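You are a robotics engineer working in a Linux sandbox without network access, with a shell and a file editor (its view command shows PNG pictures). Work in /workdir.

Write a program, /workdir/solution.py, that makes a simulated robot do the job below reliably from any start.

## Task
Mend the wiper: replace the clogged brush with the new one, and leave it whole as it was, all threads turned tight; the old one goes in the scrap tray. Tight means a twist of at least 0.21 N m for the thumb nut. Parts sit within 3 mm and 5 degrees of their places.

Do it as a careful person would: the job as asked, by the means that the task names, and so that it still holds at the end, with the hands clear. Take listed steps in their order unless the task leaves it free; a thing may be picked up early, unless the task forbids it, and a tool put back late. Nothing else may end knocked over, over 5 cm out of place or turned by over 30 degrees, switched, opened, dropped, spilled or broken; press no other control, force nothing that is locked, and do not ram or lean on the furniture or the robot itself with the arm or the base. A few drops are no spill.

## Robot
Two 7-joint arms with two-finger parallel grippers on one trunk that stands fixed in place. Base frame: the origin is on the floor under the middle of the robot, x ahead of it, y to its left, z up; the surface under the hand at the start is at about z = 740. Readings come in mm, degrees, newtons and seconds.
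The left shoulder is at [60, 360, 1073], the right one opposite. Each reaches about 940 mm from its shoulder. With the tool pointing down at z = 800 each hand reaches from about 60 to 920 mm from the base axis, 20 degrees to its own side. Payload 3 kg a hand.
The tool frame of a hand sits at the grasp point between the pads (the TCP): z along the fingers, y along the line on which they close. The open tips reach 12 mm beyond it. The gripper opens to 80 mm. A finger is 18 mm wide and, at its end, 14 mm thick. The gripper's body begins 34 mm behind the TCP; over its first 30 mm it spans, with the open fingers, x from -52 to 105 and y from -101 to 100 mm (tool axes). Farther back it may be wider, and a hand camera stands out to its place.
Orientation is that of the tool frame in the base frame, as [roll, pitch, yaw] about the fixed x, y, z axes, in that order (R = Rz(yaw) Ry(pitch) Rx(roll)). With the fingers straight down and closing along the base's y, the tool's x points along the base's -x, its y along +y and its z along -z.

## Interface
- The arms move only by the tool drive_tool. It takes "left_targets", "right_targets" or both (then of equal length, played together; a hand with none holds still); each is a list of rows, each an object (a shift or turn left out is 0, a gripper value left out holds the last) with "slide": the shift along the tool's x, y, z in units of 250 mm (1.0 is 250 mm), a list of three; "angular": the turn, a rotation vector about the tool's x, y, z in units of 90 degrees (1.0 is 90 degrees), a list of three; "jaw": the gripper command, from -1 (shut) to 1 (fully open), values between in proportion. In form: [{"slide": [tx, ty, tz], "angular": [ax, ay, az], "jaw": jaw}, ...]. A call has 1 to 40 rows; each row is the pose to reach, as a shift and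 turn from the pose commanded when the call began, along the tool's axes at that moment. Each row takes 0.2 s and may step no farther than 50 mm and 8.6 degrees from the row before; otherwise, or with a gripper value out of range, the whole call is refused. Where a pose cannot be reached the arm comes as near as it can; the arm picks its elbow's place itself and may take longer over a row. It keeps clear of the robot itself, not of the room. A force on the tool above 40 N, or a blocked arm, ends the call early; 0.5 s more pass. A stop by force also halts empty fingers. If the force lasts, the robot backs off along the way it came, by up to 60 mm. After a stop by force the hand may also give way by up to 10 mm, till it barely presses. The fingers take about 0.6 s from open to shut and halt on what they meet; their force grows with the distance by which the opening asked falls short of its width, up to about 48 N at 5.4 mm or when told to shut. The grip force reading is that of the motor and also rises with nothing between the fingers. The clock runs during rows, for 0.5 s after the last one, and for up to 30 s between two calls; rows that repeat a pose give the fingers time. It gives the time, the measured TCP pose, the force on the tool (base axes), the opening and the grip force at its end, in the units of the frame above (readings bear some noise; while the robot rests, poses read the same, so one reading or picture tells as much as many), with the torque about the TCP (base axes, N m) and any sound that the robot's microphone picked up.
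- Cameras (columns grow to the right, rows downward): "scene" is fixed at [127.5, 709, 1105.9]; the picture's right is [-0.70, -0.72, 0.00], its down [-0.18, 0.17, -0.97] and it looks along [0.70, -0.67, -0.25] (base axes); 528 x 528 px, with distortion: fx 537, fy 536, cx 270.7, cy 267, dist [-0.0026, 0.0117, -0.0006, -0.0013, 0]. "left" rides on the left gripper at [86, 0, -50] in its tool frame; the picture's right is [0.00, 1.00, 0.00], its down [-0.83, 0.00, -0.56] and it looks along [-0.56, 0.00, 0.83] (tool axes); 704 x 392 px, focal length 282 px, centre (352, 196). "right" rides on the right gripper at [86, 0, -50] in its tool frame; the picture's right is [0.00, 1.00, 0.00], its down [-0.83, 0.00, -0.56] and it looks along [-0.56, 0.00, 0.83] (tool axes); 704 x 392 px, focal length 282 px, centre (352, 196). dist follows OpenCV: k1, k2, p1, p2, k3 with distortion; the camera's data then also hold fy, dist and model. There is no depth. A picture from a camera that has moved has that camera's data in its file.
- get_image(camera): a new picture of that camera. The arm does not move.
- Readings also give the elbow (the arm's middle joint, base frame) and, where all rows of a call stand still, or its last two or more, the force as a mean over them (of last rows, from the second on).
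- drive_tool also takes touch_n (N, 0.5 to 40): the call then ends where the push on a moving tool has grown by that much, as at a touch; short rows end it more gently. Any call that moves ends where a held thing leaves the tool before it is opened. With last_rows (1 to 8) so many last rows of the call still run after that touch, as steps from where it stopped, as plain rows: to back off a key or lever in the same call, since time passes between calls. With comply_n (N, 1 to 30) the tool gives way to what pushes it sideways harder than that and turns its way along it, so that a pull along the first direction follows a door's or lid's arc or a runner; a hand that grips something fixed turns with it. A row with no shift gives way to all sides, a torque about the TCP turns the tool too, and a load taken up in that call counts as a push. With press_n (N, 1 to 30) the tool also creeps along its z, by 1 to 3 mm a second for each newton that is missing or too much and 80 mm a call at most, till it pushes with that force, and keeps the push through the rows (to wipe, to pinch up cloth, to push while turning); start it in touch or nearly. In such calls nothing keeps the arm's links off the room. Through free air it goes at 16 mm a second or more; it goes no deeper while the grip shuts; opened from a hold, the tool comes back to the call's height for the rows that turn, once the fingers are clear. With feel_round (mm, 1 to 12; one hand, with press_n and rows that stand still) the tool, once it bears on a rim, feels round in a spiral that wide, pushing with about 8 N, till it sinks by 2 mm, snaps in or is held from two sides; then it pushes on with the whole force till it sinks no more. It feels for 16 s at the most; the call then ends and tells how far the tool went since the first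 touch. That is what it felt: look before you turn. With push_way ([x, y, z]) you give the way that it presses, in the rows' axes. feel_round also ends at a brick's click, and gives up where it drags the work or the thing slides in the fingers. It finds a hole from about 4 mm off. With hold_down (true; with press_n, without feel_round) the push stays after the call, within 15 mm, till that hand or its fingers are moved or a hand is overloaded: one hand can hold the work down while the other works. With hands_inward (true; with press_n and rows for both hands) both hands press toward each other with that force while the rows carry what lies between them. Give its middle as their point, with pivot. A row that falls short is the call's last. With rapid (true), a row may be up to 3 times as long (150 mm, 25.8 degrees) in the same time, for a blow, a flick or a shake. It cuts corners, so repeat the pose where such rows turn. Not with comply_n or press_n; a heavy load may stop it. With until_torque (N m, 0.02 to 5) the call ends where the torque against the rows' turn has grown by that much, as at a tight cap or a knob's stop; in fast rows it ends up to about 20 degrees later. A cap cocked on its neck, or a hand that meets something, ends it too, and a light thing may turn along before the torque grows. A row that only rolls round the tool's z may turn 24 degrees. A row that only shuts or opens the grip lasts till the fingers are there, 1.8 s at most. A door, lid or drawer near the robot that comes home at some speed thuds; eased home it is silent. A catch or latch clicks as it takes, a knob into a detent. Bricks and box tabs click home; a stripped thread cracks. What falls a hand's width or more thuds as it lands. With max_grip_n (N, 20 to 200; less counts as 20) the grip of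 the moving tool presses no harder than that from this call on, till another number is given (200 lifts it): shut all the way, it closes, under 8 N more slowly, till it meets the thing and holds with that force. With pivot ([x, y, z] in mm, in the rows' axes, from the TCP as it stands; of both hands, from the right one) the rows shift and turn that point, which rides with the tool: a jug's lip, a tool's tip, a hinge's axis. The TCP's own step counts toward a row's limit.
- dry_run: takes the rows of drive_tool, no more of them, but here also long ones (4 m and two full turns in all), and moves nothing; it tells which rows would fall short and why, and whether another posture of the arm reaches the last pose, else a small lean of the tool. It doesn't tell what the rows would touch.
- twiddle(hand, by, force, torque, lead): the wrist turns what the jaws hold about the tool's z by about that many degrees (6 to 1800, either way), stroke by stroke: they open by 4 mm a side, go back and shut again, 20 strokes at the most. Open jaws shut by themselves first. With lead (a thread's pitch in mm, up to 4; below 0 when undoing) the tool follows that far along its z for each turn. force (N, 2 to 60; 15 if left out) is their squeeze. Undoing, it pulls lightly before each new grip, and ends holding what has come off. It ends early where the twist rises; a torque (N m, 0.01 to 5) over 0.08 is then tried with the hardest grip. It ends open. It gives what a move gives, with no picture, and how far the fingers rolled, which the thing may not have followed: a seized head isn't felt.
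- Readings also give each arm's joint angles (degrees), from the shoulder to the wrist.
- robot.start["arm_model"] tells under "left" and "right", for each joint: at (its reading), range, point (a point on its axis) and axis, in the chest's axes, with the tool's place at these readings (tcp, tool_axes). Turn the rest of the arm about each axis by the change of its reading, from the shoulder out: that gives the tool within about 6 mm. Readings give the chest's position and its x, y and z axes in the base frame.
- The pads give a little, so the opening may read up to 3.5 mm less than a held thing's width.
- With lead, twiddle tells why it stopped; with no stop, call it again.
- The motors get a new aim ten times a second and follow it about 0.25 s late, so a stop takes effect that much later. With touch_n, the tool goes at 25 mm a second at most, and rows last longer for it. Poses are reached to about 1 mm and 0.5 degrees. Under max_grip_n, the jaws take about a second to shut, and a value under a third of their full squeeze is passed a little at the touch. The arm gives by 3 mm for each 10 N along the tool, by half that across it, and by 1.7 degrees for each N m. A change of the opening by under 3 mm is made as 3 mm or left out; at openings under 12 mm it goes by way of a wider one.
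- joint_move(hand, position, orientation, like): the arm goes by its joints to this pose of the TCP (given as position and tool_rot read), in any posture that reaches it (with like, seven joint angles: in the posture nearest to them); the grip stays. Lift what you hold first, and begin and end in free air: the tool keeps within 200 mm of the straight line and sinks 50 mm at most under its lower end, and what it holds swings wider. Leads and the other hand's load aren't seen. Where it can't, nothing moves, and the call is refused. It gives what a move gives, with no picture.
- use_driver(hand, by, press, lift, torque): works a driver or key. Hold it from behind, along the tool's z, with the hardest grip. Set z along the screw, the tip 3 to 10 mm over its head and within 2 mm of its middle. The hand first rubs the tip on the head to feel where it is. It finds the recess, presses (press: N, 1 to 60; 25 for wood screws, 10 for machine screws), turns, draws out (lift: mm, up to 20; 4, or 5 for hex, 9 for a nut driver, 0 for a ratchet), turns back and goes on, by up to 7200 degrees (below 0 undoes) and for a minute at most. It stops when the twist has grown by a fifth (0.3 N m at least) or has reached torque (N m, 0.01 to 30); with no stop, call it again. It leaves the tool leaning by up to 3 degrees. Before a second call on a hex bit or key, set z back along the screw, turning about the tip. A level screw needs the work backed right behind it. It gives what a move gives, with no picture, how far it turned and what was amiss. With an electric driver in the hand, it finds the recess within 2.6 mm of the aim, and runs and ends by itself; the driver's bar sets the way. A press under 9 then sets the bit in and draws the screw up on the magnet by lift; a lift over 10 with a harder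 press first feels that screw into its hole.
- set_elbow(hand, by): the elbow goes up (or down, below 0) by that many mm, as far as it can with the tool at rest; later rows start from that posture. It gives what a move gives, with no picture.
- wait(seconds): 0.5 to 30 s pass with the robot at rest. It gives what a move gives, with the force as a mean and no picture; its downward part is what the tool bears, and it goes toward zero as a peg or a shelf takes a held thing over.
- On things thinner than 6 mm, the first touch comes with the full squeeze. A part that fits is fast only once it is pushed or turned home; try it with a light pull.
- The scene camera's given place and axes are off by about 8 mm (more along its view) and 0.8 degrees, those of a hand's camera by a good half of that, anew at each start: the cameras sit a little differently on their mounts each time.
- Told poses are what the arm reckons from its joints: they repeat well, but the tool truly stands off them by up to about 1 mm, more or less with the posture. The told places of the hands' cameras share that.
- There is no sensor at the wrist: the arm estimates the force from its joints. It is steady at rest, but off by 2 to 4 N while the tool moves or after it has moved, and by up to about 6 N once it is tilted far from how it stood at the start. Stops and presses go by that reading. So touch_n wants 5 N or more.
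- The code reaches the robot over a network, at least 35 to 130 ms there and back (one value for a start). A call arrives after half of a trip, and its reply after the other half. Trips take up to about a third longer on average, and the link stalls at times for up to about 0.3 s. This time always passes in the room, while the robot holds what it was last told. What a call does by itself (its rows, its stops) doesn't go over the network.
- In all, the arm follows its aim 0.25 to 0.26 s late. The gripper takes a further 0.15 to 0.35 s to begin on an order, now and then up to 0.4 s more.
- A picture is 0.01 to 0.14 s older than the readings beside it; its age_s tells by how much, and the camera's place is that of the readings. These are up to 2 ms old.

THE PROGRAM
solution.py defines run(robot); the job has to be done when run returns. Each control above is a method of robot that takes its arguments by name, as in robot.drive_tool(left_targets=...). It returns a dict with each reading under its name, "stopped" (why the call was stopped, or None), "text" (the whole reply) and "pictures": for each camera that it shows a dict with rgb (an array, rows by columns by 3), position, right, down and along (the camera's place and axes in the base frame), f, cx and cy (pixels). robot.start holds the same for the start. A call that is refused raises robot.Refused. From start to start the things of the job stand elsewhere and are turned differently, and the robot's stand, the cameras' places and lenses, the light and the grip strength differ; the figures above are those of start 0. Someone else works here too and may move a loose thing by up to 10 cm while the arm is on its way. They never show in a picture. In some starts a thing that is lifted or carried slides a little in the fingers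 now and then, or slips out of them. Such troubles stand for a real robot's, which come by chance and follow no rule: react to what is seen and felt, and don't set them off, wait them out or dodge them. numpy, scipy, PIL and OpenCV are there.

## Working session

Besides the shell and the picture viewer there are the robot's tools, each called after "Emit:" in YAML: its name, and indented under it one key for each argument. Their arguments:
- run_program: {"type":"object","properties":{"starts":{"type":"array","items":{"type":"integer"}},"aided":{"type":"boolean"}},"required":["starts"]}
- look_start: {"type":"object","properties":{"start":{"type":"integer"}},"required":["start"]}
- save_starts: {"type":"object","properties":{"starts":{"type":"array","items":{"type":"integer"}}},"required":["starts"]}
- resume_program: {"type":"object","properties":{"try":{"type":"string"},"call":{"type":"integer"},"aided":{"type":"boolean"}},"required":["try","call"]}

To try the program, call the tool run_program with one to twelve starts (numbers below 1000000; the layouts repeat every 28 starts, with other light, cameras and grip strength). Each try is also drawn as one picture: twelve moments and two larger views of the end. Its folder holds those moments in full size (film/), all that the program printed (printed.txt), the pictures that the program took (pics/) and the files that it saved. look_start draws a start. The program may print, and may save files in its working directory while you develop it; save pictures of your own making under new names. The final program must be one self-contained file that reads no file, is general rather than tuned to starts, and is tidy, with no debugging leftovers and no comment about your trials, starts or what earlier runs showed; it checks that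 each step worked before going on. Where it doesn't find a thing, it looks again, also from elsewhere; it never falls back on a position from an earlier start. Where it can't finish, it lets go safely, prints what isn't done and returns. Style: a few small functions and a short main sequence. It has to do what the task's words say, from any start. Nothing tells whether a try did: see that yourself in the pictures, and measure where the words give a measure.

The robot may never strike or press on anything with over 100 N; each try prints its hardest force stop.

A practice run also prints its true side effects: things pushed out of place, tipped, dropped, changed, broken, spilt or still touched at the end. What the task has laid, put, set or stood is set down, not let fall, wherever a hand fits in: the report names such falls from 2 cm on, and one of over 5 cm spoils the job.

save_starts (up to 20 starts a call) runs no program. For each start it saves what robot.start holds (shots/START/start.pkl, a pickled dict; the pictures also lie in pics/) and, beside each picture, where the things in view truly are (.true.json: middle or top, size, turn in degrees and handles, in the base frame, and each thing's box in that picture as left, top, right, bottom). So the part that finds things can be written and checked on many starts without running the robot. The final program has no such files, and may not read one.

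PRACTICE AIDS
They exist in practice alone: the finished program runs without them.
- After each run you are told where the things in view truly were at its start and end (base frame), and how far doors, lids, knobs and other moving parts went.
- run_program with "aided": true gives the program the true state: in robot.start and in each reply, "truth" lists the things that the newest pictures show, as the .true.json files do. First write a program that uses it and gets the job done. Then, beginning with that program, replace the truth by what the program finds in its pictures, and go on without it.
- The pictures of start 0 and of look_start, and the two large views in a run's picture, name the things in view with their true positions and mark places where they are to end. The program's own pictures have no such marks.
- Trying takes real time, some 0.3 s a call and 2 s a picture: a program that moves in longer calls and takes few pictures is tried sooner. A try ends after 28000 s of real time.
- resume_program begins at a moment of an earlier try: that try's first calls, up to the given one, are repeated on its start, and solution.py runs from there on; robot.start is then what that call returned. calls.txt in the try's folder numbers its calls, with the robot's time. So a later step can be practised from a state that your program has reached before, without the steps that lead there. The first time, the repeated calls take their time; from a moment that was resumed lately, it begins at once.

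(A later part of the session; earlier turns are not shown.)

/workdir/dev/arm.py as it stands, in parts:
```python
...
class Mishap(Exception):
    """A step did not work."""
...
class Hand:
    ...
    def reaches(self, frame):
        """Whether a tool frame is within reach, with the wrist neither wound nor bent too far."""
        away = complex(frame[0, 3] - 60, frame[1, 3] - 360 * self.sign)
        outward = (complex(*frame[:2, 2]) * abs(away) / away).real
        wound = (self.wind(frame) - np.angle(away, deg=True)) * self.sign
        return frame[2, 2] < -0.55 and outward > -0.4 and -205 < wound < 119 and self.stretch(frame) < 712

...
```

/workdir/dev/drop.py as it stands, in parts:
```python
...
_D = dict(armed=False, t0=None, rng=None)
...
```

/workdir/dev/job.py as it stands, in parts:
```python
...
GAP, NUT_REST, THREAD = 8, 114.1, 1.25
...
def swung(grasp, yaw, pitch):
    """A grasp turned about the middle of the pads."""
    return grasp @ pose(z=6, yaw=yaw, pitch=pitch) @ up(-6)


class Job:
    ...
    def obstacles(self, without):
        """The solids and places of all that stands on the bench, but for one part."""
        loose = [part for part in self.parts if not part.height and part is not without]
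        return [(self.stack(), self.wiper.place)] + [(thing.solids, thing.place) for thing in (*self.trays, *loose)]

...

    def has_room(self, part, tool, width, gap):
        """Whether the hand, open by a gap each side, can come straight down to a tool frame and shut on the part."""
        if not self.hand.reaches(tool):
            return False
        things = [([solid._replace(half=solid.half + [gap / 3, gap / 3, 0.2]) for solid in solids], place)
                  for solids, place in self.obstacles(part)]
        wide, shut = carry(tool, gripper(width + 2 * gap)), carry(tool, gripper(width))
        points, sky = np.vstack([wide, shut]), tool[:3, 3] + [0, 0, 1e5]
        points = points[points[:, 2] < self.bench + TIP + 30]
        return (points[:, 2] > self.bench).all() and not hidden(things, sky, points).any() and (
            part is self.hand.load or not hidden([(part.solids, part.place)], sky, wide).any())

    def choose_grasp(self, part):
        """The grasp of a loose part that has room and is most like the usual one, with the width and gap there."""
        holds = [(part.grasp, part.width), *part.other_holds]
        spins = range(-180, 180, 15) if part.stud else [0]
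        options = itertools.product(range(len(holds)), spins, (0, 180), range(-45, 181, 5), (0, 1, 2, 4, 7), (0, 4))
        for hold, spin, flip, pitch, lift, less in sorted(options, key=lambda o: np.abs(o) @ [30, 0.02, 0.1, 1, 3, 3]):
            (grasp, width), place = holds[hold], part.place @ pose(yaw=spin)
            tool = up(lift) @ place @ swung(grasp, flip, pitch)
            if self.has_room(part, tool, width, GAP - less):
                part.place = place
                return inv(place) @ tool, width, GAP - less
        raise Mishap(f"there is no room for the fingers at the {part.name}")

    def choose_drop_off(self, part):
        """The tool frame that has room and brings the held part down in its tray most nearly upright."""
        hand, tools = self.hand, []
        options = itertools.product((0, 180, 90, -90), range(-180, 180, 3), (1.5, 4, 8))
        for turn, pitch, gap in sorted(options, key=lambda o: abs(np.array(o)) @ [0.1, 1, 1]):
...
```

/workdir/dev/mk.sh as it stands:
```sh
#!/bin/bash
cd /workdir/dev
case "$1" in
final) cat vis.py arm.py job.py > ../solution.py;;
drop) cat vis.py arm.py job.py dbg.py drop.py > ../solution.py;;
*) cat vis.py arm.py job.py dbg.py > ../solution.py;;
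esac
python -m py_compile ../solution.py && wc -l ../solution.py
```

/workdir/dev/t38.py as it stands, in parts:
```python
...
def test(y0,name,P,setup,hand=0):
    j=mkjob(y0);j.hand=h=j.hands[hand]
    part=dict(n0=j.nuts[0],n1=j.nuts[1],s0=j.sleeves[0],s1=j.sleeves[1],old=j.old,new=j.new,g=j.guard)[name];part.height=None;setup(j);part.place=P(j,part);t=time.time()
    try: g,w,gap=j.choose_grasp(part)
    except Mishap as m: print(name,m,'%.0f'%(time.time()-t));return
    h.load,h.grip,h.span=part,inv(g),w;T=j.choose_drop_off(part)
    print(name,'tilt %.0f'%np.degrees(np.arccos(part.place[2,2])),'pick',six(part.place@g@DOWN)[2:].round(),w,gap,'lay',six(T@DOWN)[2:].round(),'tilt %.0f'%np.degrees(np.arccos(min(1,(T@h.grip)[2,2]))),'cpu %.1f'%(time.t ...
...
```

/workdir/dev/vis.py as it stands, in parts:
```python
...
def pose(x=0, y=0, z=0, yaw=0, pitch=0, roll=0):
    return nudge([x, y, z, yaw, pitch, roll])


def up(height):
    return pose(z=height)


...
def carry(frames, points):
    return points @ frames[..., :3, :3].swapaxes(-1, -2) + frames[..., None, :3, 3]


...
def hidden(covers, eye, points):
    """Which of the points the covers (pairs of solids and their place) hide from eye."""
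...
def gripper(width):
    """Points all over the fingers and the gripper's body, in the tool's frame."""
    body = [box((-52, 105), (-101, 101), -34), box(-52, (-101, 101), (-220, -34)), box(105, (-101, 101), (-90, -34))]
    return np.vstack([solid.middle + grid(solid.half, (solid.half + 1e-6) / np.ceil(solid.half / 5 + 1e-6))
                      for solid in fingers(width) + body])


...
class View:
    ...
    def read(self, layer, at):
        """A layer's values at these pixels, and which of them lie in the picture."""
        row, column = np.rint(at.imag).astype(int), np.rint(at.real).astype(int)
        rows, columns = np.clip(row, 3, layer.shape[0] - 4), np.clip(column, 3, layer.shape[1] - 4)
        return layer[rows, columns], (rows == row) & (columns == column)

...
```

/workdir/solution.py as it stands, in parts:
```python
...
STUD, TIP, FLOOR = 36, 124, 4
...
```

```bash
cd /workdir; cat dev/dbg.py dev/drop.py; cat dev/t38.py; cat dev/t33.py; cat dev/off.py; cat dev/ev.sh; ls runs
```

```text
# ======== development logging ========
import builtins, pickle, time, sys, traceback
np.set_printoptions(suppress=True, precision=2, linewidth=200)
_LOG = open("log.txt", "w", buffering=1)
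_S = dict(n=0, t=0, tag='', truth=None, cpu=0)
def log(*a): builtins.print('%4.0f' % _S['t'], *a, file=_LOG)
def print(*a): log('PRINT', *a); builtins.print('%.0f' % _S['t'], *[str(x)[:160] for x in a])
def six(P): return np.r_[P[:3, 3], Rotation.from_matrix(P[:3, :3]).as_euler('ZYX', degrees=True)]
def _stack(): return '>'.join(f.name for f in traceback.extract_stack()[:-2] if f.name in vars(Job) and f.name not in ('persist','remove','install'))
_read = Hand.read
def read(self, reply):
    _S['t'] = reply['time_s']; self.reply = reply
    extra = [l[:110] for l in reply['text'].split('\n') if not l.startswith(('left_', 'right_', 'chest', 'time_s', 'left joints', 'right joints', 'stops so far'))] if _S['t'] else []
    if extra: log('   >>', extra, 'F', reply[self.side + '_force'], 'at', reply[self.side + '_position'], 'w', reply[self.side + '_grip_width'])
    return _read(self, reply)
Hand.read = read
_go = Hand.go
def go(self, target, *a, **k):
    r = _go(self, target, *a, **k); e = six(inv(target) @ self.tool)
    if not r and (norm(e[:3]) > 2.5 or norm(e[3:]) > 1.2 or k.get('touch_n')): log('   go', _stack(), target[:3, 3], 'off', e, 'F', self.reply[self.side + '_force'], 'str %.0f' % self.stretch(target))
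    return r
Hand.go = go
_View = View.__init__
def vinit(self, picture, tool, mount, width):
    _View(self, picture, tool, mount, width); _S['n'] += 1; self.n = _S['n']
    tag = _stack().replace('>', '-')
    pickle.dump(dict(pic=picture, tool=tool, mount=mount, width=width, truth=_S['truth'], side=_S['job'].hand.side), open('p%03d_%s.pkl' % (self.n, tag), 'wb'))
View.__init__ = vinit
_settle = settle
def settle(*a):
    r = _settle(*a); _S['sc'] = r[1]; return r
def _true(name, P):
    T = _S['truth']
    if not T: return ''
    T = T['things'] if isinstance(T, dict) else T
    n = {'wiper': 'wiper block', 'new brush': 'brush'}.get(name, name)
    c = [pose(*t['centre'], t['yaw'] + 90) @ pose(*{'wiper block': (0, 0, -62), 'brush': (15.5, 0, -6), 'clogged brush': (15.5, 0, -6), 'finger guard': (3, 0, -13), 'thumb nut': (0, 0, -8), 'spacer sleeve': (0, 0, -10), 'parts tray': (0, 0, -6), 'scrap tray': (0, 0, -15), 'spares tray': (0, 0, -7)}[n]) for t in T if t['name'] == n]
    return 'err %s' % (P - min(c, key=lambda Q: apart(P, Q)))[:3, 3].round(1) if c else ''
_adopt = Job.adopt
def adopt(self, thing, found, least):
    r = _adopt(self, thing, found, least)
    log('#%d' % _S['n'], _stack(), thing.name, 'OK' if r else 'no', np.array(sorted([f[1] for f in found])[::-1][:3]), *((six(thing.place)[:4], 'tilt %.0f' % np.degrees(np.arccos(min(1, thing.place[2, 2]))), _true(thing.name, thing.place)) if r else ()))
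    return r
Job.adopt = adopt
_gauge = Job.gauge
def gauge(self, part, view, *a):
    r = _gauge(self, part, view, *a)
    log('#%d' % _S['n'], '  gauge', part.name, '%.2f' % _S['sc'], r and '%.2f' % part.height, 'tcp', (inv(self.on_stud(part, 0)) @ view.tool)[:3, 3])
    return r
Job.gauge = gauge
_grip = Job.check_grip
def check_grip(self, view):
    try: return _grip(self, view)
    finally:
        p = self.hand.load
        log('#%d' % _S['n'], _stack(), 'grip', p.name, '%.2f' % _S['sc'], six(self.hand.grip @ p.grasp), 'rel', six(inv(self.on_stud(p, 0)) @ p.place) if 'put_on' in _stack() else '', 'F', self.hand.reply[self.hand.side + '_force'])
Job.check_grip = check_grip
_cg = Job.choose_grasp
def choose_grasp(self, part):
    t = time.process_time(); g, w, gap = _cg(self, part); d = six(inv(part.grasp) @ g)
    if norm(d) > .1 or gap < 8: log('   grasp', part.name, d, w, gap, 'tool', six(part.place @ g @ DOWN), 'cpu %.0f' % (time.process_time() - t))
    return g, w, gap
Job.choose_grasp = choose_grasp
_cd = Job.choose_drop_off
def choose_drop_off(self, part):
    t = time.process_time(); T = _cd(self, part); d = six(inv(part.laid()) @ T @ self.hand.grip)
    if norm(d[3:]) > .1 or d[2] > 2: log('   dropoff', part.name, d, 'tool', six(T @ DOWN), 'cpu %.0f' % (time.process_time() - t))
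    return T
Job.choose_drop_off = choose_drop_off
_bring = Job.persist
def bring(self, step, part):
    log('=====', step.__name__, part.name, part.stud); return _bring(self, step, part)
Job.persist = bring
_cal = Job.calibrate
def calibrate(self, hand):
    _cal(self, hand); log('mount', hand.side, six(inv(np.mean(hand.told_mounts, 0)) @ hand.mount))
Job.calibrate = calibrate
_init = Job.__init__
def init(self, robot):
    _init(self, robot); _S['job'] = self
Job.__init__ = init
class _Robot:
    def __init__(self, robot): self._r = robot
    def __getattr__(self, name): return getattr(self._r, name)
    def get_image(self, **k):
        r = self._r.get_image(**k); _S['truth'] = r.get('truth'); return r
_run = run
def run(robot):
    try: _run(_Robot(robot))
    except Exception: log(traceback.format_exc()); raise
    log('END cpu %.0f' % time.process_time())


# ======== drop practice ========
_D = dict(armed=False, t0=None, rng=None)
_drive = Hand.drive
def drive(self, rows, **options):
    if _D['armed'] and self.load:
        if _D['t0'] is None: _D['t0'] = _S['t']; _D['dt'] = _D['rng'].uniform(*((1.0, 5.0) if self.tool[2, 3] < 790 else (1.5, 5.0) if self.tool[2, 3] > 850 and self.load.name == "thumb nut" else (2.2, 6.0)))
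        per = 0.4 if options else 0.2
        k = max(0, int((_D['t0'] + _D['dt'] - _S['t']) / per))
        if k < len(rows):
            part = self.load; _D['armed'] = False
            rows = [dict(r) for r in rows[:k + 2]]
            for r in rows[k:]: r['jaw'] = min(1, (self.width + 20) / 40 - 1)
            _drive(self, rows, **options)
            log('DROP', part.name, 'dt %.1f' % _D['dt'], self.tool[:3, 3])
            return _drive(self, [row(np.eye(4), 0)] * 2)
    return _drive(self, rows, **options)
Hand.drive = drive
_persist = Job.persist
def persist(self, step, part):
    if _D['rng'] is None: _D['rng'] = np.random.default_rng(int(abs(self.new.place[0, 3]) * 1000))
    if getattr(part, 'lost', False): return
    _D.update(armed=WANT(step.__name__, part.name), t0=None, tumble=False)
    if _D['armed'] and part.stud and (part.name != 'thumb nut' or _D['rng'].random() < 0.75): _D.update(armed=False, tumble=True)
    try: _persist(self, step, part)
    except Mishap as m:
        print('FAILED', step.__name__, part.name, m); part.lost = True
        if step.__name__ == 'install' and part.name != 'thumb nut' or part.height: raise
Job.persist = persist
_take = Job.take
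def take(self, part, goal):
    _take(self, part, goal)
    if _D['tumble']:
        _D['tumble'] = False; r = _D['rng']; h = self.hand
        h.fly(part.tray.place @ pose(r.uniform(-30, 30), r.uniform(-100, -20), 175) @ DOWN)
        h.go(up(-r.uniform(0, 60)) @ h.tool @ pose(pitch=r.uniform(35, 65) * (1 if r.random() < .5 else -1)))
        log('DROP tumble', part.name, six(h.tool @ DOWN))
        _drive(h, [row(np.eye(4), 50)] * 3); _drive(h, [row(np.eye(4), 0)] * 2)
Job.take = take
WANT = lambda step, name: name == 'thumb nut' or 'brush' in name or (name == 'spacer sleeve' and step == 'remove')
from off import *
def test(y0,name,P,setup,hand=0):
    j=mkjob(y0);j.hand=h=j.hands[hand]
    part=dict(n0=j.nuts[0],n1=j.nuts[1],s0=j.sleeves[0],s1=j.sleeves[1],old=j.old,new=j.new,g=j.guard)[name];part.height=None;setup(j);part.place=P(j,part);t=time.time()
    try: g,w,gap=j.choose_grasp(part)
    except Mishap as m: print(name,m,'%.0f'%(time.time()-t));return
    h.load,h.grip,h.span=part,inv(g),w;T=j.choose_drop_off(part)
    print(name,'tilt %.0f'%np.degrees(np.arccos(part.place[2,2])),'pick',six(part.place@g@DOWN)[2:].round(),w,gap,'lay',six(T@DOWN)[2:].round(),'tilt %.0f'%np.degrees(np.arccos(min(1,(T@h.grip)[2,2]))),'cpu %.1f'%(time.time()-t))
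def off(j,*ps):
    for p in ps: p.height=None;p.place=p.laid()
def s43(j): j.trays[2].place=pose(824,170,740,5);j.new.place=pose(838,171,744,8)
test(-50,'n0',lambda j,p:pose(757,112,744,-153,46),s43)
def s46(j): off(j,*j.nuts,j.guard);j.sleeves[0].height=None;j.sleeves[0].place=pose(697,287,744)
test(50,'s1',lambda j,p:pose(669,273,756,40,89),s46)
test(0,'n0',lambda j,p:pose(706,249,760,0,180),lambda j:0)
test(0,'n0',lambda j,p:pose(707,153,744),lambda j:0)
for tilt in (45,90,180):
  for yaw in (0,90,180,-90):
    test(-50,'n1',lambda j,p:p.laid()@pose(yaw=yaw)@resting(p.solids,pose(pitch=tilt)),lambda j:0,1)
for y0 in (-100,100):
  for n in ('n0','n1','s0','s1','g'): test(y0,n,lambda j,p:p.laid(),lambda j:off(j,*j.nuts,*j.sleeves,j.guard))
# replays recover on saved views (the same three views stand in for the close ones)
from off import *
import resource
def replay(run,k,name,below,on=(),twin=None):
    vs=[loadv(glob.glob('/workdir/runs/%s/p%03d_*'%(run,i))[0]) for i in (k-3,k-2,k-1,k)];T=[t for v in vs for t in v.truth]
    y0={'29':50,'37':0,'41':0,'43':-50}[run[-2:]];j=mkjob(y0);j.bench=739.6
    for t in j.trays: t.place=up(-.4)@t.place
    for p in j.parts[1:]:
        p.height=p.seat if p.name in on else None;p.place=p.laid()
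    part=dict(n0=j.nuts[0],n1=j.nuts[1],s0=j.sleeves[0],s1=j.sleeves[1],old=j.old,new=j.new,g=j.guard)[name];part.height=None
    if name=='n0': j.nuts[1].height=106.8
    if name=='s0': j.sleeves[1].height=82.1
    if twin: j.nuts[0].place=pose(*twin,743.6)
    part.place=pose(*below,900);it=iter([vs[0]]+vs[1:]*4);j.hand.look_from=lambda *a: next(it);t=time.time()
    ad=j.adopt
    def adopt(thing,found,least):
        r=ad(thing,found,least)
        if thing is part:
            P=part.place;o=[s for Q,s in found if abs(Q[:3,2]@P[:3,2])<.9 and apart(middle(part.solids,Q),middle(part.solids,P))<15 or part.name=='thumb nut' and Q[:3,2]@P[:3,2]<-.9 and apart(Q,P)<30]
            print('   ',r,'%.2f'%max([s for Q,s in found if Q is P],default=0),'rival %.2f'%max(o,default=0),middle(part.solids,P)[:3,3].round(),'tilt %.0f'%np.degrees(np.arccos(P[2,2])),'cpu %.0f'%(time.time()-t),'MB %.0f'%(resource.getrusage(0).ru_maxrss/1e3))
        return r
    j.adopt=adopt
    print(run,k,name,'true',sorted({tuple(t['centre']) for t in T if t['name']==part.name.replace('new ','')}))
    try: j.recover(part)
    except Mishap as m: print(m)
if __name__=='__main__':
    A=('clogged brush','spacer sleeve','finger guard')
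    replay('018_start43',27,'n0',(702,62),A);replay('018_start43',43,'n1',(675,28),A,(639,176))
    replay('018_start37',49,'n1',(613,182),A,(636,226));replay('018_start29',48,'n1',(607,242),A,(637,276));replay('018_start41',27,'n0',(635,225),A)
    replay('018_start41',81,'s0',(696,225),A[:1]);replay('018_start43',99,'new',(772,58));replay('018_start37',81,'g',(720,80),A[:2])
# offline harness: a Job without a robot
import sys,pickle,glob,time,types,numpy as np
src=''.join(open('/workdir/dev/%s.py'%n).read() for n in('vis','arm','job'))
S=types.ModuleType('S');sys.modules['S']=S;exec(compile(src,'S','exec'),S.__dict__)
globals().update({k:v for k,v in S.__dict__.items() if not k.startswith('__')})
np.set_printoptions(suppress=True,precision=2,linewidth=170)
def six(P): return np.r_[P[:3,3],Rotation.from_matrix(P[:3,:3]).as_euler('ZYX',degrees=True)]
def mkjob(y0=0):
    r=types.SimpleNamespace(start=pickle.load(open('/workdir/shots/0/start.pkl','rb')));r.start.setdefault('stopped',None)
    j=Job(r);j.wiper.place=pose(745,y0,740)
    for t,p in zip(j.trays,(pose(650,y0+270,740),pose(795,y0-300,740),pose(830,y0+290,740))): t.place=p
    j.new.place=pose(845,y0+290,744)
    return j
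def loadv(f):
    d=pickle.load(open(f,'rb'));v=View(d['pic'],d['tool'],d['mount'],d['width']);v.rgb=d['pic']['rgb'];v.name=f
    T=d.get('truth') or [];v.truth=T['things'] if isinstance(T,dict) else T
    return v
#!/bin/bash
# ev.sh run : drops and recoveries
grep -E "DROP|PRINT|weigh|   grasp|dropoff|Traceback|Error|END" /workdir/runs/$1/log.txt | sed -E "s/ +/ /g; s/\[ /[/g; s/[a-z_]+>//g; s/(thumb|spacer|finger) //; s/([0-9])\.[0-9]+([] ])/\1\2/4g; s/PRINT (Trouble: the)?//; s/ out of the fingers//" | awk '/weigh/{if(w)print (w~/ no /?w"\n":"")$0; w=(w?"":$0); if($0~/ no /){if(w)print; w=""}; next} /dropoff/{d=$0;next} {if(d)print d; d=""; print}' | cut -c1-130 | head -${2:-70}
003_start0
004_start0
005_start0
006_start0
006_start1
007_start0
007_start2
007_start20
007_start23
007_start6
007_start8
008_start0
009_start0
009_start1
009_start12
009_start19
009_start2
009_start20
009_start23
009_start3
009_start6
009_start8
010_start1
011_start1
012_start1
013_start1
014_start1
015_start0
015_start1
015_start12
015_start19
015_start20
015_start6
016_start29
016_start37
016_start41
016_start43
016_start45
016_start46
016_start49
016_start50
017_start29
017_start37
017_start41
017_start43
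017_start45
017_start46
018_start29
018_start37
018_start41
018_start43
019_start29
019_start37
019_start41
019_start43
019_start45
019_start46
```

```bash
cd /workdir/dev; export OMP_NUM_THREADS=1 OPENBLAS_NUM_THREADS=1
python - <<'E'
s=open('job.py').read()
old=s[s.index("        if not self.hand.reaches(tool):\n            return False\n        things"):s.index("    def choose_grasp")]
new='''        wide, shut = carry(tool, gripper(width + 2 * gap)), carry(tool, gripper(width))
        points, sky = np.vstack([wide, shut]), tool[:3, 3] + [0, 0, 1e5]
        if not self.hand.reaches(tool) or points[:, 2].min() < self.bench:
            return False
        things = [([solid._replace(half=solid.half + [gap / 3, gap / 3, 0.2]) for solid in solids], place)
                  for solids, place in self.obstacles(part)]
        return not hidden(things, sky, points[points[:, 2] < self.bench + TIP + 30]).any() and (
            part is self.hand.load or not hidden([(part.solids, part.place)], sky, wide).any())

'''
s=s.replace(old,new)
s=s.replace('''        spins = range(-180, 180, 15) if part.stud else [0]
        options = itertools.product(range(len(holds)), spins, (0, 180), range(-45, 181, 5), (0, 1, 2, 4, 7), (0, 4))''','''        spins, flips = (range(-180, 180, 15), [0]) if part.stud else ([0], [0, 180])
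        options = itertools.product(range(len(holds)), spins, flips, range(-45, 181, 5), (0, 1, 2, 4, 7), (0, 4))''')
open('job.py','w').write(s)
E
time python t38.py
```

```text
n0 there is no room for the fingers at the thumb nut 46
s1 there is no room for the fingers at the spacer sleeve 62
n0 tilt 180 pick [761.   0. -25.   0.] 27 8 lay [769.  90.  47.  -0.] tilt 108 cpu 26.9
n0 tilt 0 pick [758. -90.  -0.   0.] 27 4 lay [760.   0.  -0.   0.] tilt 0 cpu 36.7
n1 tilt 45 pick [761.   0.  15.   0.] 27 8 lay [762.   0. -27.   0.] tilt 3 cpu 0.7
n1 tilt 45 pick [761.  90.  20.   0.] 27 4 lay [762.  -0. -25.  -0.] tilt 0 cpu 2.3
n1 tilt 45 pick [761. 180.  45.   0.] 27 8 lay [760.   0.  -0.   0.] tilt 0 cpu 0.5
n1 tilt 45 pick [761.  90. -20.  -0.] 27 4 lay [761.  -0.  16.  -0.] tilt 9 cpu 4.1
n1 tilt 90 pick [763. 180. -15.  -0.] 27 8 lay [762. 180.  51.   0.] tilt 24 cpu 1.6
n1 there is no room for the fingers at the thumb nut 2
n1 tilt 90 pick [761. 180.  50.   0.] 27 8 lay [760.   0. -28.   0.] tilt 12 cpu 0.7
n1 tilt 90 pick [763.  90. -20.  -0.] 27 4 lay [762. 180.  52.   0.] tilt 18 cpu 4.1
n1 tilt 180 pick [761.   0. -25.   0.] 27 8 lay [767. 180.  56.   0.] tilt 99 cpu 16.5
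n1 tilt 180 pick [761.  15. -25.   0.] 27 8 lay [767. 180.  56.   0.] tilt 99 cpu 20.4
n1 tilt 180 pick [761. -15. -25.  -0.] 27 8 lay [767. 180.  56.   0.] tilt 99 cpu 23.8
n1 tilt 180 pick [761. -15. -25.  -0.] 27 8 lay [767. 180.  56.   0.] tilt 99 cpu 19.3
n0 tilt 0 pick [758.   0.  -0.   0.] 27 8 lay [760.   0.  -0.   0.] tilt 0 cpu 0.3
n1 tilt 0 pick [758.   0.  -0.   0.] 27 8 lay [760.   0.  -0.   0.] tilt 0 cpu 0.3
s0 tilt 0 pick [760.   0.  -0.   0.] 23.2 8 lay [761.   0.  -0.   0.] tilt 0 cpu 0.3
s1 tilt 0 pick [760.   0.  -0.   0.] 23.2 8 lay [761.   0.  -0.   0.] tilt 0 cpu 0.3
g tilt 0 pick [765.  90.  12.   0.] 4.5 8 lay [766.  90.  12.  -0.] tilt 0 cpu 0.3
n0 tilt 0 pick [758.   0.  -0.   0.] 27 8 lay [760.   0.  -0.   0.] tilt 0 cpu 0.3
n1 tilt 0 pick [758.   0.  -0.   0.] 27 8 lay [760.   0.  -0.   0.] tilt 0 cpu 0.3
s0 tilt 0 pick [760.   0.  -0.   0.] 23.2 8 lay [761.   0.  -0.   0.] tilt 0 cpu 0.3
s1 tilt 0 pick [760.   0.  -0.   0.] 23.2 8 lay [761.   0.  -0.   0.] tilt 0 cpu 0.3
g tilt 0 pick [765.  90.  12.   0.] 4.5 8 lay [766.  90.  12.  -0.] tilt 0 cpu 0.3
real	4m31.272s
user	4m2.367s
sys	0m16.616s
```

```bash
cd /workdir/dev; export OMP_NUM_THREADS=1 OPENBLAS_NUM_THREADS=1
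sed -i 's/vs\[1:\]\*4/vs[1:]*8/' t33.py; sed -i 's#/weigh/#/recover/#; s/|weigh|/|recover|/' ev.sh; time python t33.py
```

```text
018_start43 27 n0 true [(704.0, 56.0, 748.0), (745.0, -86.0, 855.0)]
    True 0.66 rival 0.42 [704.  56. 750.] tilt 1 cpu 18 MB 184
    True 0.65 rival 0.41 [704.  56. 750.] tilt 1 cpu 29 MB 184
018_start43 43 n1 true [(631.0, 23.0, 748.0), (639.0, 176.0, 752.0)]
    True 0.74 rival 0.62 [631.  24. 745.] tilt 179 cpu 17 MB 223
    True 0.74 rival 0.62 [631.  24. 745.] tilt 179 cpu 29 MB 223
018_start37 49 n1 true [(601.0, 61.0, 752.0), (636.0, 226.0, 752.0)]
    True 0.48 rival 0.43 [599.  59. 753.] tilt 26 cpu 15 MB 251
    True 0.60 rival 0.49 [599.  59. 753.] tilt 48 cpu 26 MB 251
018_start29 48 n1 true [(608.0, 246.0, 752.0), (637.0, 276.0, 752.0)]
    True 0.66 rival 0.41 [607. 247. 754.] tilt 2 cpu 15 MB 295
    True 0.66 rival 0.43 [607. 247. 754.] tilt 1 cpu 29 MB 295
018_start41 27 n0 true [(634.0, 224.0, 752.0), (744.0, -36.0, 855.0)]
    True 0.69 rival 0.44 [634. 224. 754.] tilt 2 cpu 16 MB 341
    True 0.69 rival 0.46 [634. 224. 754.] tilt 2 cpu 30 MB 341
018_start41 81 s0 true [(662.0, 240.0, 756.0), (749.0, -37.0, 832.0)]
    True 0.66 rival 0.46 [662. 240. 755.] tilt 89 cpu 10 MB 376
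    True 0.65 rival 0.45 [662. 240. 755.] tilt 89 cpu 17 MB 376
018_start43 99 new true [(786.0, 100.0, 760.0)]
    True 0.73 rival -0.12 [801. 100. 757.] tilt 8 cpu 48 MB 397
    True 0.73 rival 0.31 [801. 100. 757.] tilt 8 cpu 67 MB 398
018_start37 81 g true [(708.0, 21.0, 852.0)]
    False 0.00 rival 0.00 [717.  80. 902.] tilt 0 cpu 56 MB 458
    False 0.00 rival 0.00 [717.  80. 902.] tilt 0 cpu 56 MB 458
    True 0.49 rival 0.00 [ 958. -215.  756.] tilt 21 cpu 118 MB 466
    True 0.48 rival 0.23 [ 954. -213.  761.] tilt 31 cpu 122 MB 466
real	5m50.473s
user	5m48.123s
sys	0m0.500s
```

```bash
cd /workdir/dev; python - <<'E'
s=open('drop.py').read()
s=s.replace("(part.name != 'thumb nut' or _D['rng'].random() < 0.75)","False")
s=s.replace("WANT = lambda step, name: name == 'thumb nut' or 'brush' in name or (name == 'spacer sleeve' and step == 'remove')","WANT = lambda step, name: name == 'thumb nut' or 'brush' in name")
open('drop.py','w').write(s)
E
./mk.sh drop
```

```text
1111 ../solution.py
```

Emit:
run_program:
  starts: [29,37,43,46]
  aided: true

```text
start 29: the program ran to its end; ended at 1757 s after 806 calls; force stops 0; side effects: none; picture: runs/020_start29/film.png
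truly, at the start (base frame, mm): orange flap bar middle [766.0, 50.0, 794.0], turned -90.0 degrees; spacer bar middle [745.0, 50.0, 804.0], turned -90.0 degrees; brush middle [832.0, 363.0, 750.0], turned -100.0 degrees; spacer sleeve middle [745.0, 86.0, 832.0], turned -90.0 degrees; finger guard middle [742.0, 50.0, 855.0], turned -90.0 degrees; thumb nut middle [745.0, 86.0, 855.0], turned -90.0 degrees; thumb nut middle [745.0, 14.0, 855.0], turned -90.0 degrees; clogged brush middle [729.0, 50.0, 816.0], turned -90.0 degrees; scrap top [795.0, -250.0, 744.0], turned -90.0 degrees; parts tray middle [650.0, 320.0, 746.0], turned -90.0 degrees; wiper block middle [745.0, 50.0, 802.0], turned -90.0 degrees; spares tray middle [833.0, 363.0, 747.0], turned -103.0 degrees; scrap tray middle [795.0, -250.0, 755.0], turned -90.0 degrees
truly, at the end (base frame, mm): orange flap bar middle [765.0, 52.0, 794.0], turned -87.0 degrees; spacer bar middle [744.0, 51.0, 804.0], turned -87.0 degrees; brush middle [729.0, 50.0, 816.0], turned -87.0 degrees; spacer sleeve middle [742.0, 87.0, 832.0], turned -90.0 degrees; spacer sleeve middle [746.0, 15.0, 832.0], turned 42.0 degrees; finger guard middle [741.0, 50.0, 855.0], turned -87.0 degrees; thumb nut middle [742.0, 87.0, 855.0], turned 46.0 degrees; thumb nut middle [745.0, 15.0, 855.0], turned 75.0 degrees; clogged brush middle [796.0, -251.0, 750.0], turned -90.0 degrees; scrap top [795.0, -250.0, 744.0], turned -90.0 degrees; parts tray middle [650.0, 320.0, 746.0], turned -90.0 degrees; spares tray middle [833.0, 363.0, 747.0], turned -103.0 degrees; scrap tray middle [795.0, -250.0, 755.0], turned -90.0 degrees
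182 Trouble: the thumb nut slipped out of the fingers.
212 Trouble: the thumb nut does not come off.
381 Trouble: the thumb nut slipped out of the fingers.
458 Trouble: the thumb nut slipped out of the fingers.
594 Trouble: the finger guard slipped out of the fingers.
712 Trouble: the clogged brush slipped out of the fingers.
783 Trouble: the new brush slipped out of the fingers.
1061 Trouble: the thumb nut slipped out of the fingers.
1107 Trouble: there is no room for the fingers at the thumb nut.
1183 Trouble: there is no room for the fingers at the thumb nut.
1504 Trouble: the thumb nut slipped out of the fingers.
1751 The wiper is mended.

start 37: the program ran to its end; ended at 1486 s after 735 calls; force stops 0; side effects: wh nut0 was dropped, not set down; wh brush was dropped, not set down; wh worn was dropped, not set down; picture: runs/020_start37/film.png
truly, at the start (base frame, mm): orange flap bar middle [766.0, 0.0, 794.0], turned -90.0 degrees; spacer bar middle [745.0, 0.0, 804.0], turned -90.0 degrees; brush middle [807.0, 283.0, 750.0], turned -88.0 degrees; spacer sleeve middle [745.0, 36.0, 832.0], turned -90.0 degrees; spacer sleeve middle [745.0, -36.0, 832.0], turned -90.0 degrees; finger guard middle [742.0, 0.0, 855.0], turned -90.0 degrees; thumb nut middle [745.0, 36.0, 855.0], turned -90.0 degrees; thumb nut middle [745.0, -36.0, 855.0], turned -90.0 degrees; clogged brush middle [729.0, 0.0, 816.0], turned -90.0 degrees; scrap top [795.0, -300.0, 744.0], turned -90.0 degrees; parts tray middle [650.0, 270.0, 746.0], turned -90.0 degrees; scrap tray middle [795.0, -300.0, 755.0], turned -90.0 degrees; spares tray middle [808.0, 284.0, 747.0], turned -91.0 degrees; wiper block middle [745.0, 0.0, 802.0], turned -90.0 degrees
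truly, at the end (base frame, mm): orange flap bar middle [766.0, 0.0, 794.0], turned -90.0 degrees; spacer bar middle [744.0, 0.0, 804.0], turned -90.0 degrees; brush middle [729.0, 0.0, 816.0], turned -90.0 degrees; spacer sleeve middle [744.0, 36.0, 832.0], turned -87.0 degrees; spacer sleeve middle [744.0, -36.0, 832.0], turned -81.0 degrees; finger guard middle [741.0, 0.0, 855.0], turned -90.0 degrees; thumb nut middle [744.0, 36.0, 855.0], turned 130.0 degrees; thumb nut middle [744.0, -36.0, 855.0], turned 149.0 degrees; clogged brush middle [796.0, -300.0, 750.0], turned -90.0 degrees; scrap top [795.0, -301.0, 744.0], turned -90.0 degrees; parts tray middle [650.0, 270.0, 746.0], turned -90.0 degrees; scrap tray middle [795.0, -301.0, 755.0], turned -90.0 degrees; spares tray middle [808.0, 284.0, 747.0], turned -91.0 degrees
179 Trouble: the thumb nut slipped out of the fingers.
389 Trouble: the thumb nut slipped out of the fingers.
579 Trouble: the clogged brush slipped out of the fingers.
710 Trouble: the new brush slipped out of the fingers.
958 Trouble: the thumb nut slipped out of the fingers.
1222 Trouble: the thumb nut slipped out of the fingers.
1481 The wiper is mended.

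start 43: the program ran to its end; ended at 1511 s after 757 calls; force stops 0; side effects: wh brush was dropped, not set down; wh nut1 was dropped, not set down; wh nut0 was dropped, not set down; picture: runs/020_start43/film.png
truly, at the start (base frame, mm): orange flap bar middle [766.0, -50.0, 794.0], turned -90.0 degrees; spacer bar middle [745.0, -50.0, 804.0], turned -90.0 degrees; brush middle [823.0, 169.0, 750.0], turned -82.0 degrees; finger guard middle [742.0, -50.0, 855.0], turned -90.0 degrees; thumb nut middle [745.0, -14.0, 855.0], turned -90.0 degrees; thumb nut middle [745.0, -86.0, 855.0], turned -90.0 degrees; clogged brush middle [729.0, -50.0, 816.0], turned -90.0 degrees; scrap top [795.0, -350.0, 744.0], turned -90.0 degrees; parts tray middle [650.0, 220.0, 746.0], turned -90.0 degrees; scrap tray middle [795.0, -350.0, 755.0], turned -90.0 degrees; wiper block middle [745.0, -50.0, 802.0], turned -90.0 degrees
truly, at the end (base frame, mm): orange flap bar middle [766.0, -48.0, 794.0], turned -83.0 degrees; spacer bar middle [745.0, -51.0, 804.0], turned -83.0 degrees; brush middle [729.0, -53.0, 816.0], turned -83.0 degrees; spacer sleeve middle [740.0, -16.0, 832.0], turned -95.0 degrees; spacer sleeve middle [749.0, -87.0, 832.0], turned -85.0 degrees; finger guard middle [742.0, -52.0, 855.0], turned -83.0 degrees; thumb nut middle [741.0, -15.0, 855.0], turned 121.0 degrees; thumb nut middle [750.0, -87.0, 855.0], turned 3.0 degrees; clogged brush middle [797.0, -351.0, 750.0], turned -91.0 degrees; scrap top [795.0, -350.0, 744.0], turned -90.0 degrees; parts tray middle [646.0, 220.0, 746.0], turned -92.0 degrees; scrap tray middle [795.0, -350.0, 755.0], turned -90.0 degrees
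168 Trouble: the thumb nut slipped out of the fingers.
331 Trouble: the thumb nut slipped out of the fingers.
358 Trouble: the thumb nut slipped out of the fingers.
502 Trouble: the clogged brush slipped out of the fingers.
571 Trouble: the new brush slipped out of the fingers.
820 Trouble: the thumb nut slipped out of the fingers.
1073 Trouble: the thumb nut slipped out of the fingers.
1161 Trouble: the thumb nut has to be set down and gripped anew.
1179 Trouble: the thumb nut does not stand as it should.
1262 Trouble: the thumb nut has to be set down and gripped anew.
1282 Trouble: the thumb nut does not stand as it should.
1506 The wiper is mended.

start 46: the program ran to its end; ended at 1432 s after 691 calls; force stops 0; side effects: wh worn was dropped, not set down; wh nut1 was dropped, not set down; wh brush was dropped, not set down; wh nut0 was dropped, not set down; picture: runs/020_start46/film.png
truly, at the start (base frame, mm): orange flap bar middle [766.0, 50.0, 794.0], turned -90.0 degrees; spacer bar middle [745.0, 50.0, 804.0], turned -90.0 degrees; brush middle [822.0, 369.0, 750.0], turned -76.0 degrees; spacer sleeve middle [745.0, 86.0, 832.0], turned -90.0 degrees; finger guard middle [742.0, 50.0, 855.0], turned -90.0 degrees; thumb nut middle [745.0, 86.0, 855.0], turned -90.0 degrees; thumb nut middle [745.0, 14.0, 855.0], turned -90.0 degrees; clogged brush middle [729.0, 50.0, 816.0], turned -90.0 degrees; scrap top [795.0, -250.0, 744.0], turned -90.0 degrees; parts tray middle [650.0, 320.0, 746.0], turned -90.0 degrees; spares tray middle [824.0, 370.0, 747.0], turned -79.0 degrees; scrap tray middle [795.0, -250.0, 755.0], turned -90.0 degrees; wiper block middle [745.0, 50.0, 802.0], turned -90.0 degrees
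truly, at the end (base frame, mm): orange flap bar middle [767.0, 52.0, 794.0], turned -87.0 degrees; spacer bar middle [746.0, 51.0, 804.0], turned -87.0 degrees; brush middle [730.0, 50.0, 816.0], turned -87.0 degrees; spacer sleeve middle [748.0, 15.0, 832.0], turned -92.0 degrees; finger guard middle [743.0, 50.0, 855.0], turned -87.0 degrees; thumb nut middle [743.0, 86.0, 855.0], turned -167.0 degrees; thumb nut middle [747.0, 15.0, 855.0], turned -178.0 degrees; clogged brush middle [799.0, -250.0, 750.0], turned -90.0 degrees; scrap top [795.0, -250.0, 744.0], turned -90.0 degrees; parts tray middle [650.0, 320.0, 746.0], turned -90.0 degrees; spares tray middle [824.0, 371.0, 747.0], turned -80.0 degrees; scrap tray middle [795.0, -250.0, 755.0], turned -90.0 degrees
184 Trouble: the thumb nut slipped out of the fingers.
350 Trouble: the thumb nut slipped out of the fingers.
540 Trouble: the clogged brush slipped out of the fingers.
672 Trouble: the new brush slipped out of the fingers.
915 Trouble: the thumb nut slipped out of the fingers.
1172 Trouble: the thumb nut slipped out of the fingers.
1426 The wiper is mended.
```

```bash
cd /workdir; grep -E "DROP|PRINT|recover|   grasp|dropoff|Traceback|Error|END" runs/020_start29/log.txt | sed -E "s/ +/ /g; s/\[ /[/g; s/[a-z_]+>//g; s/(thumb|spacer|finger) //; s/PRINT (Trouble: the)?//; s/ out of the fingers//" | grep -v "sight wiper" | cut -c1-150 | head -70
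```

```text
 181 DROP nut dt 1.5 [745.4 86.9 914.9]
 182  nut slipped.
 212  nut does not come off.
 379 DROP nut dt 4.2 [630.5 200.3 914.8]
 381  nut slipped.
 397 #44 recover nut OK [0.67 0.67 0.67] [639.16 189.11 750.48 65.45] tilt 52 err [0.2 -5.9 2.5]
 425 #47 recover nut OK [0.59 0.59 0.59] [639. 189.16 750.33 57.33] tilt 51 err [0. -5.8 2.3]
 425 grasp nut [4.66 -0.36 -2.29 -0. -15. 0. ] 27 8 tool [638.85 199.37 764.46 81.85 36.02 -6.47] cpu 4
 458  nut slipped.
 476 #52 recover nut no [0.65 0.65 0.65]
 476 #52 recover nut no [0.65 0.65 0.65]
 503 #55 recover nut OK [0.59 0.59 0.58] [599.26 349.99 757.61 -51.53] tilt 91 err [-6.7 -5. 7.6]
 527 #58 recover nut OK [0.57 0.56 0.56] [599.35 349.43 758.21 140.99] tilt 93 err [-6.7 -5.6 8.2]
 527 grasp nut [-5.8 -0. 4.45 0. 75. 0. ] 27 8 tool [607.4 355.99 763.39 -137.08 -18.3 -4.82] cpu 1
 553 dropoff nut [-4.47 -0. 6.74 180. -24. 0. ] tool [599.71 241.36 761.74 -179.92 51. 0. ] cpu 3
 564 dropoff nut [-3.94 -0.01 6.37 -179.96 -21. 0.03] tool [598.19 241.95 762.03 179.62 51.4 -0.2 ] cpu 3
 594  guard slipped.
 675 dropoff sleeve [-0. 0. 0.8 90. 0. 0. ] tool [663.22 240.87 759.3 90.1 1.13 -0.01] cpu 2
 710 DROP clogged brush dt 3.3 [714.9 49.3 914.8]
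 712  clogged brush slipped.
 763 grasp new brush [0.34 0. -0.94 0. 0. -0. ] 49.5 8 tool [813.18 365.46 760.19 170.5 20. 0. ] cpu 0
 781 DROP new brush dt 2.3 [816.9 364. 915. ]
 783  new brush slipped.
 804 #82 recover new brush OK [0.8 0.79 0.79] [848.97 357.64 742.9 -9.64] tilt 2 err [-0.3 0.3 -1.1]
 846 #85 recover new brush OK [0.83 0.83 0.83] [849.22 357.7 742.89 -9.75] tilt 3 err [-0. 0.4 -1.1]
 846 grasp new brush [1.59 -0.01 -3.67 0. 0. -0. ] 49.5 8 tool [819.29 362.81 760.41 170.21 23.41 -0.12] cpu 2
1059 DROP nut dt 4.3 [707. 150.3 914.6]
1061  nut slipped.
1076 #119 recover nut OK [0.65 0.65 0.65] [706.37 142.23 742.43 129.76] tilt 27 err [0.4 -2.8 -0.6]
1107 #122 recover nut OK [0.63 0.63 0.63] [705.93 142.16 742.43 129.41] tilt 26 err [-0.1 -2.8 -0.6]
1107 re is no room for the fingers at the nut.
1152 #126 recover nut OK [0.64 0.64 0.64] [705.68 142.13 742.42 -3.43] tilt 26 err [-0.3 -2.9 -0.6]
1183 #129 recover nut OK [0.63 0.63 0.63] [705.91 142. 742.84 114.79] tilt 26 err [-0.1 -3. -0.2]
1183 re is no room for the fingers at the nut.
1228 #133 recover nut OK [0.63 0.63 0.63] [705.73 142.23 742.69 -3.22] tilt 26 err [-0.3 -2.8 -0.3]
1258 #136 recover nut OK [0.6 0.6 0.6] [705.64 142.09 742.79 130.81] tilt 26 err [-0.4 -2.9 -0.2]
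1258 grasp nut [-3.57 -0.17 -6.28 -0. 5. -0. ] 27 4 tool [705.18 147.91 763.05 -81.8 -20.78 -1.48] cpu 29
1502 DROP nut dt 1.1 [598.3 243.3 777. ]
1504  nut slipped.
1526 #159 recover nut OK [0.65 0.64 0.64] [598.4 244.16 743.12 -119.89] tilt 1 err [-0.6 1.2 -0.9]
1551 #162 recover nut OK [0.64 0.64 0.64] [598.45 244.08 742.92 122.73] tilt 0 err [-0.5 1.1 -1.1]
1751 The wiper is mended.
1757 END cpu 507
```

View /workdir/runs/020_start29/film.png

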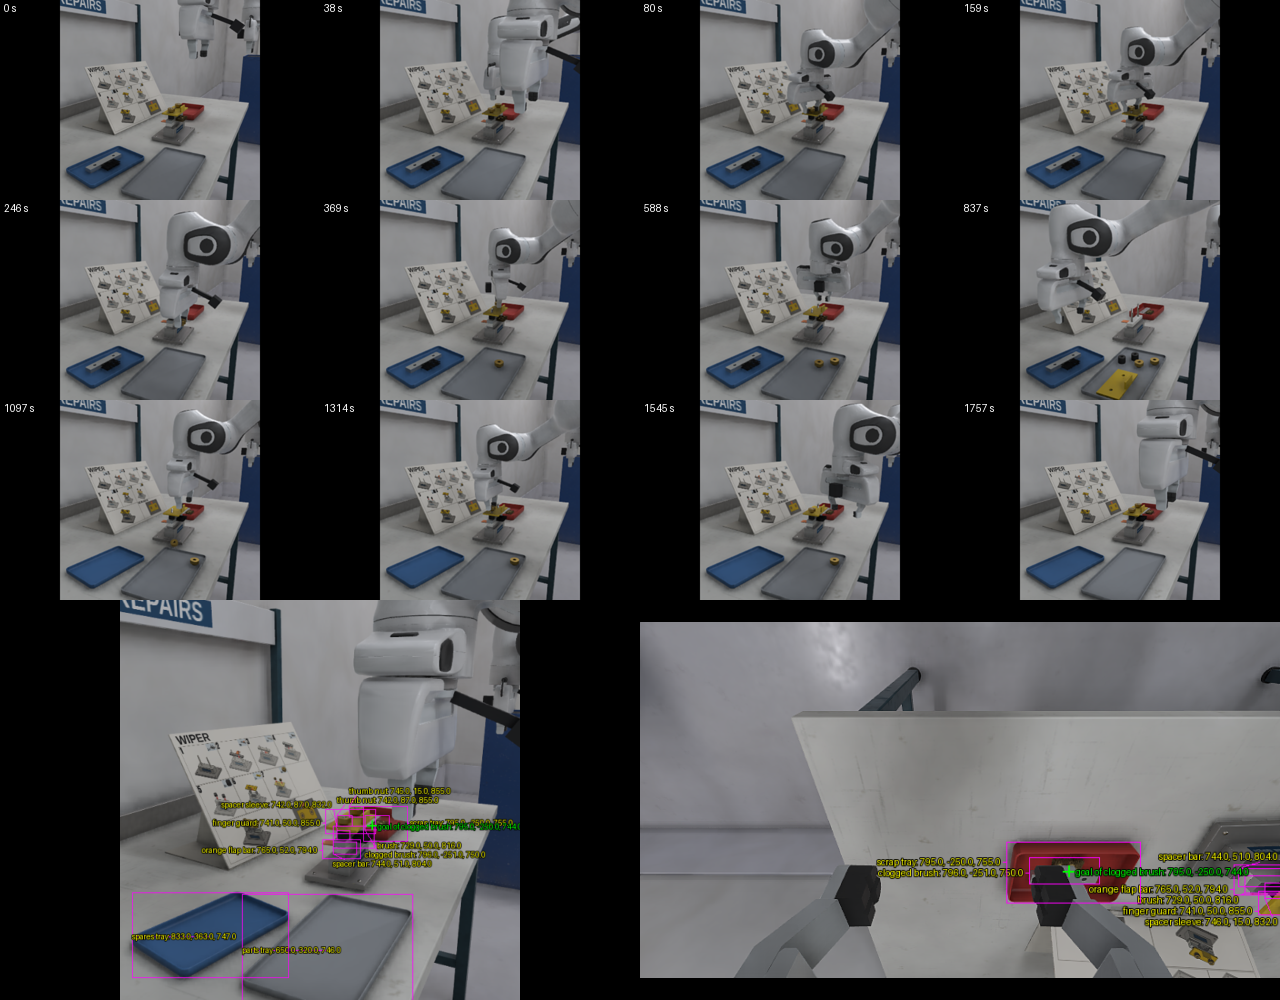

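```bash
cd /workdir/dev; export OMP_NUM_THREADS=1 OPENBLAS_NUM_THREADS=1; cp vis.py vis_020.py; cp arm.py arm_020.py; cp job.py job_020.py
python - <<'E'
s=open('job.py').read()
old=s[s.index("    def has_room"):s.index("    def choose_drop_off")]
new='''    def has_room(self, part, tool, width, gap):
        """Whether the hand, open by a gap each side, can come straight down to a tool frame and shut on the part."""
        wide, shut = carry(tool, gripper(width + 2 * gap)), carry(tool, gripper(width))
        points, sky = np.vstack([wide, shut]), tool[:3, 3] + [0, 0, 1e5]
        if not self.hand.reaches(tool) or points[:, 2].min() < self.bench:
            return False
        things = [([solid._replace(half=solid.half + [gap / 3, gap / 3, 0.2]) for solid in solids], place)
                  for solids, place in self.obstacles(part)]
        lowest = points[points[:, 2] < self.bench + 30]
        if any(hidden([thing], sky, lowest).any() for thing in things[::-1]):
            return False
        return not hidden(things, sky, points[points[:, 2] < self.bench + TIP + 30]).any() and (
            part is self.hand.load or not hidden([(part.solids, part.place)], sky, wide).any())

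    def choose_grasp(self, part):
        """The grasp of a loose part that has room and is most like the usual one, with the width and gap there."""
        holds, costs = [(part.grasp, part.width), *part.other_holds], {GAP: 0, 4: 12, 2: 100}
        spins, flips = (range(-180, 180, 15), [0]) if part.stud else ([0], [0, 180])
        options = itertools.product(range(len(holds)), spins, flips, range(-45, 181, 5), (0, 1, 2, 4, 7), costs)
        options = sorted(options, key=lambda option: np.abs(option[:5]) @ [30, 0.02, 0.1, 1, 3] + costs[option[5]])
        for hold, spin, flip, pitch, lift, gap in options:
            (grasp, width), place = holds[hold], part.place @ pose(yaw=spin)
            tool = up(lift) @ place @ swung(grasp, flip, pitch)
            if self.has_room(part, tool, width, gap):
                part.place = place
                return inv(place) @ tool, width, gap
        raise Mishap(f"there is no room for the fingers at the {part.name}")

'''
open('job.py','w').write(s.replace(old,new))
t=open('t38.py').read()
t=t[:t.index("test(0,'n0',lambda j,p:pose(706,249")]+'''
def s29(j): j.wiper.place=pose(744,51,739.6,3)
import cProfile
for P in (pose(705.93,142.16,742.43),pose(705.91,142,742.84)):
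  for yaw in (0,90,180,-90): test(50,'n0',lambda j,p:P@pose(yaw=yaw,pitch=26),s29)
test(0,'n0',lambda j,p:pose(707,153,744),lambda j:0)
'''
open('t39.py','w').write(t)
E
time python t39.py
```

```text
n0 there is no room for the fingers at the thumb nut 6
s1 there is no room for the fingers at the spacer sleeve 6
n0 there is no room for the fingers at the thumb nut 15
n0 tilt 26 pick [762. -90. -26.   0.] 27 4 lay [766.  -0.   0.   0.] tilt 0 cpu 4.6
n0 there is no room for the fingers at the thumb nut 15
n0 there is no room for the fingers at the thumb nut 16
n0 there is no room for the fingers at the thumb nut 19
n0 tilt 26 pick [763. -90. -26.   0.] 27 4 lay [766.  -0.   0.   0.] tilt 0 cpu 6.3
n0 there is no room for the fingers at the thumb nut 17
n0 there is no room for the fingers at the thumb nut 18
n0 tilt 0 pick [758. -90.  -0.   0.] 27 4 lay [760.   0.  -0.   0.] tilt 0 cpu 2.2
real	2m6.919s
user	2m4.147s
sys	0m2.017s
```

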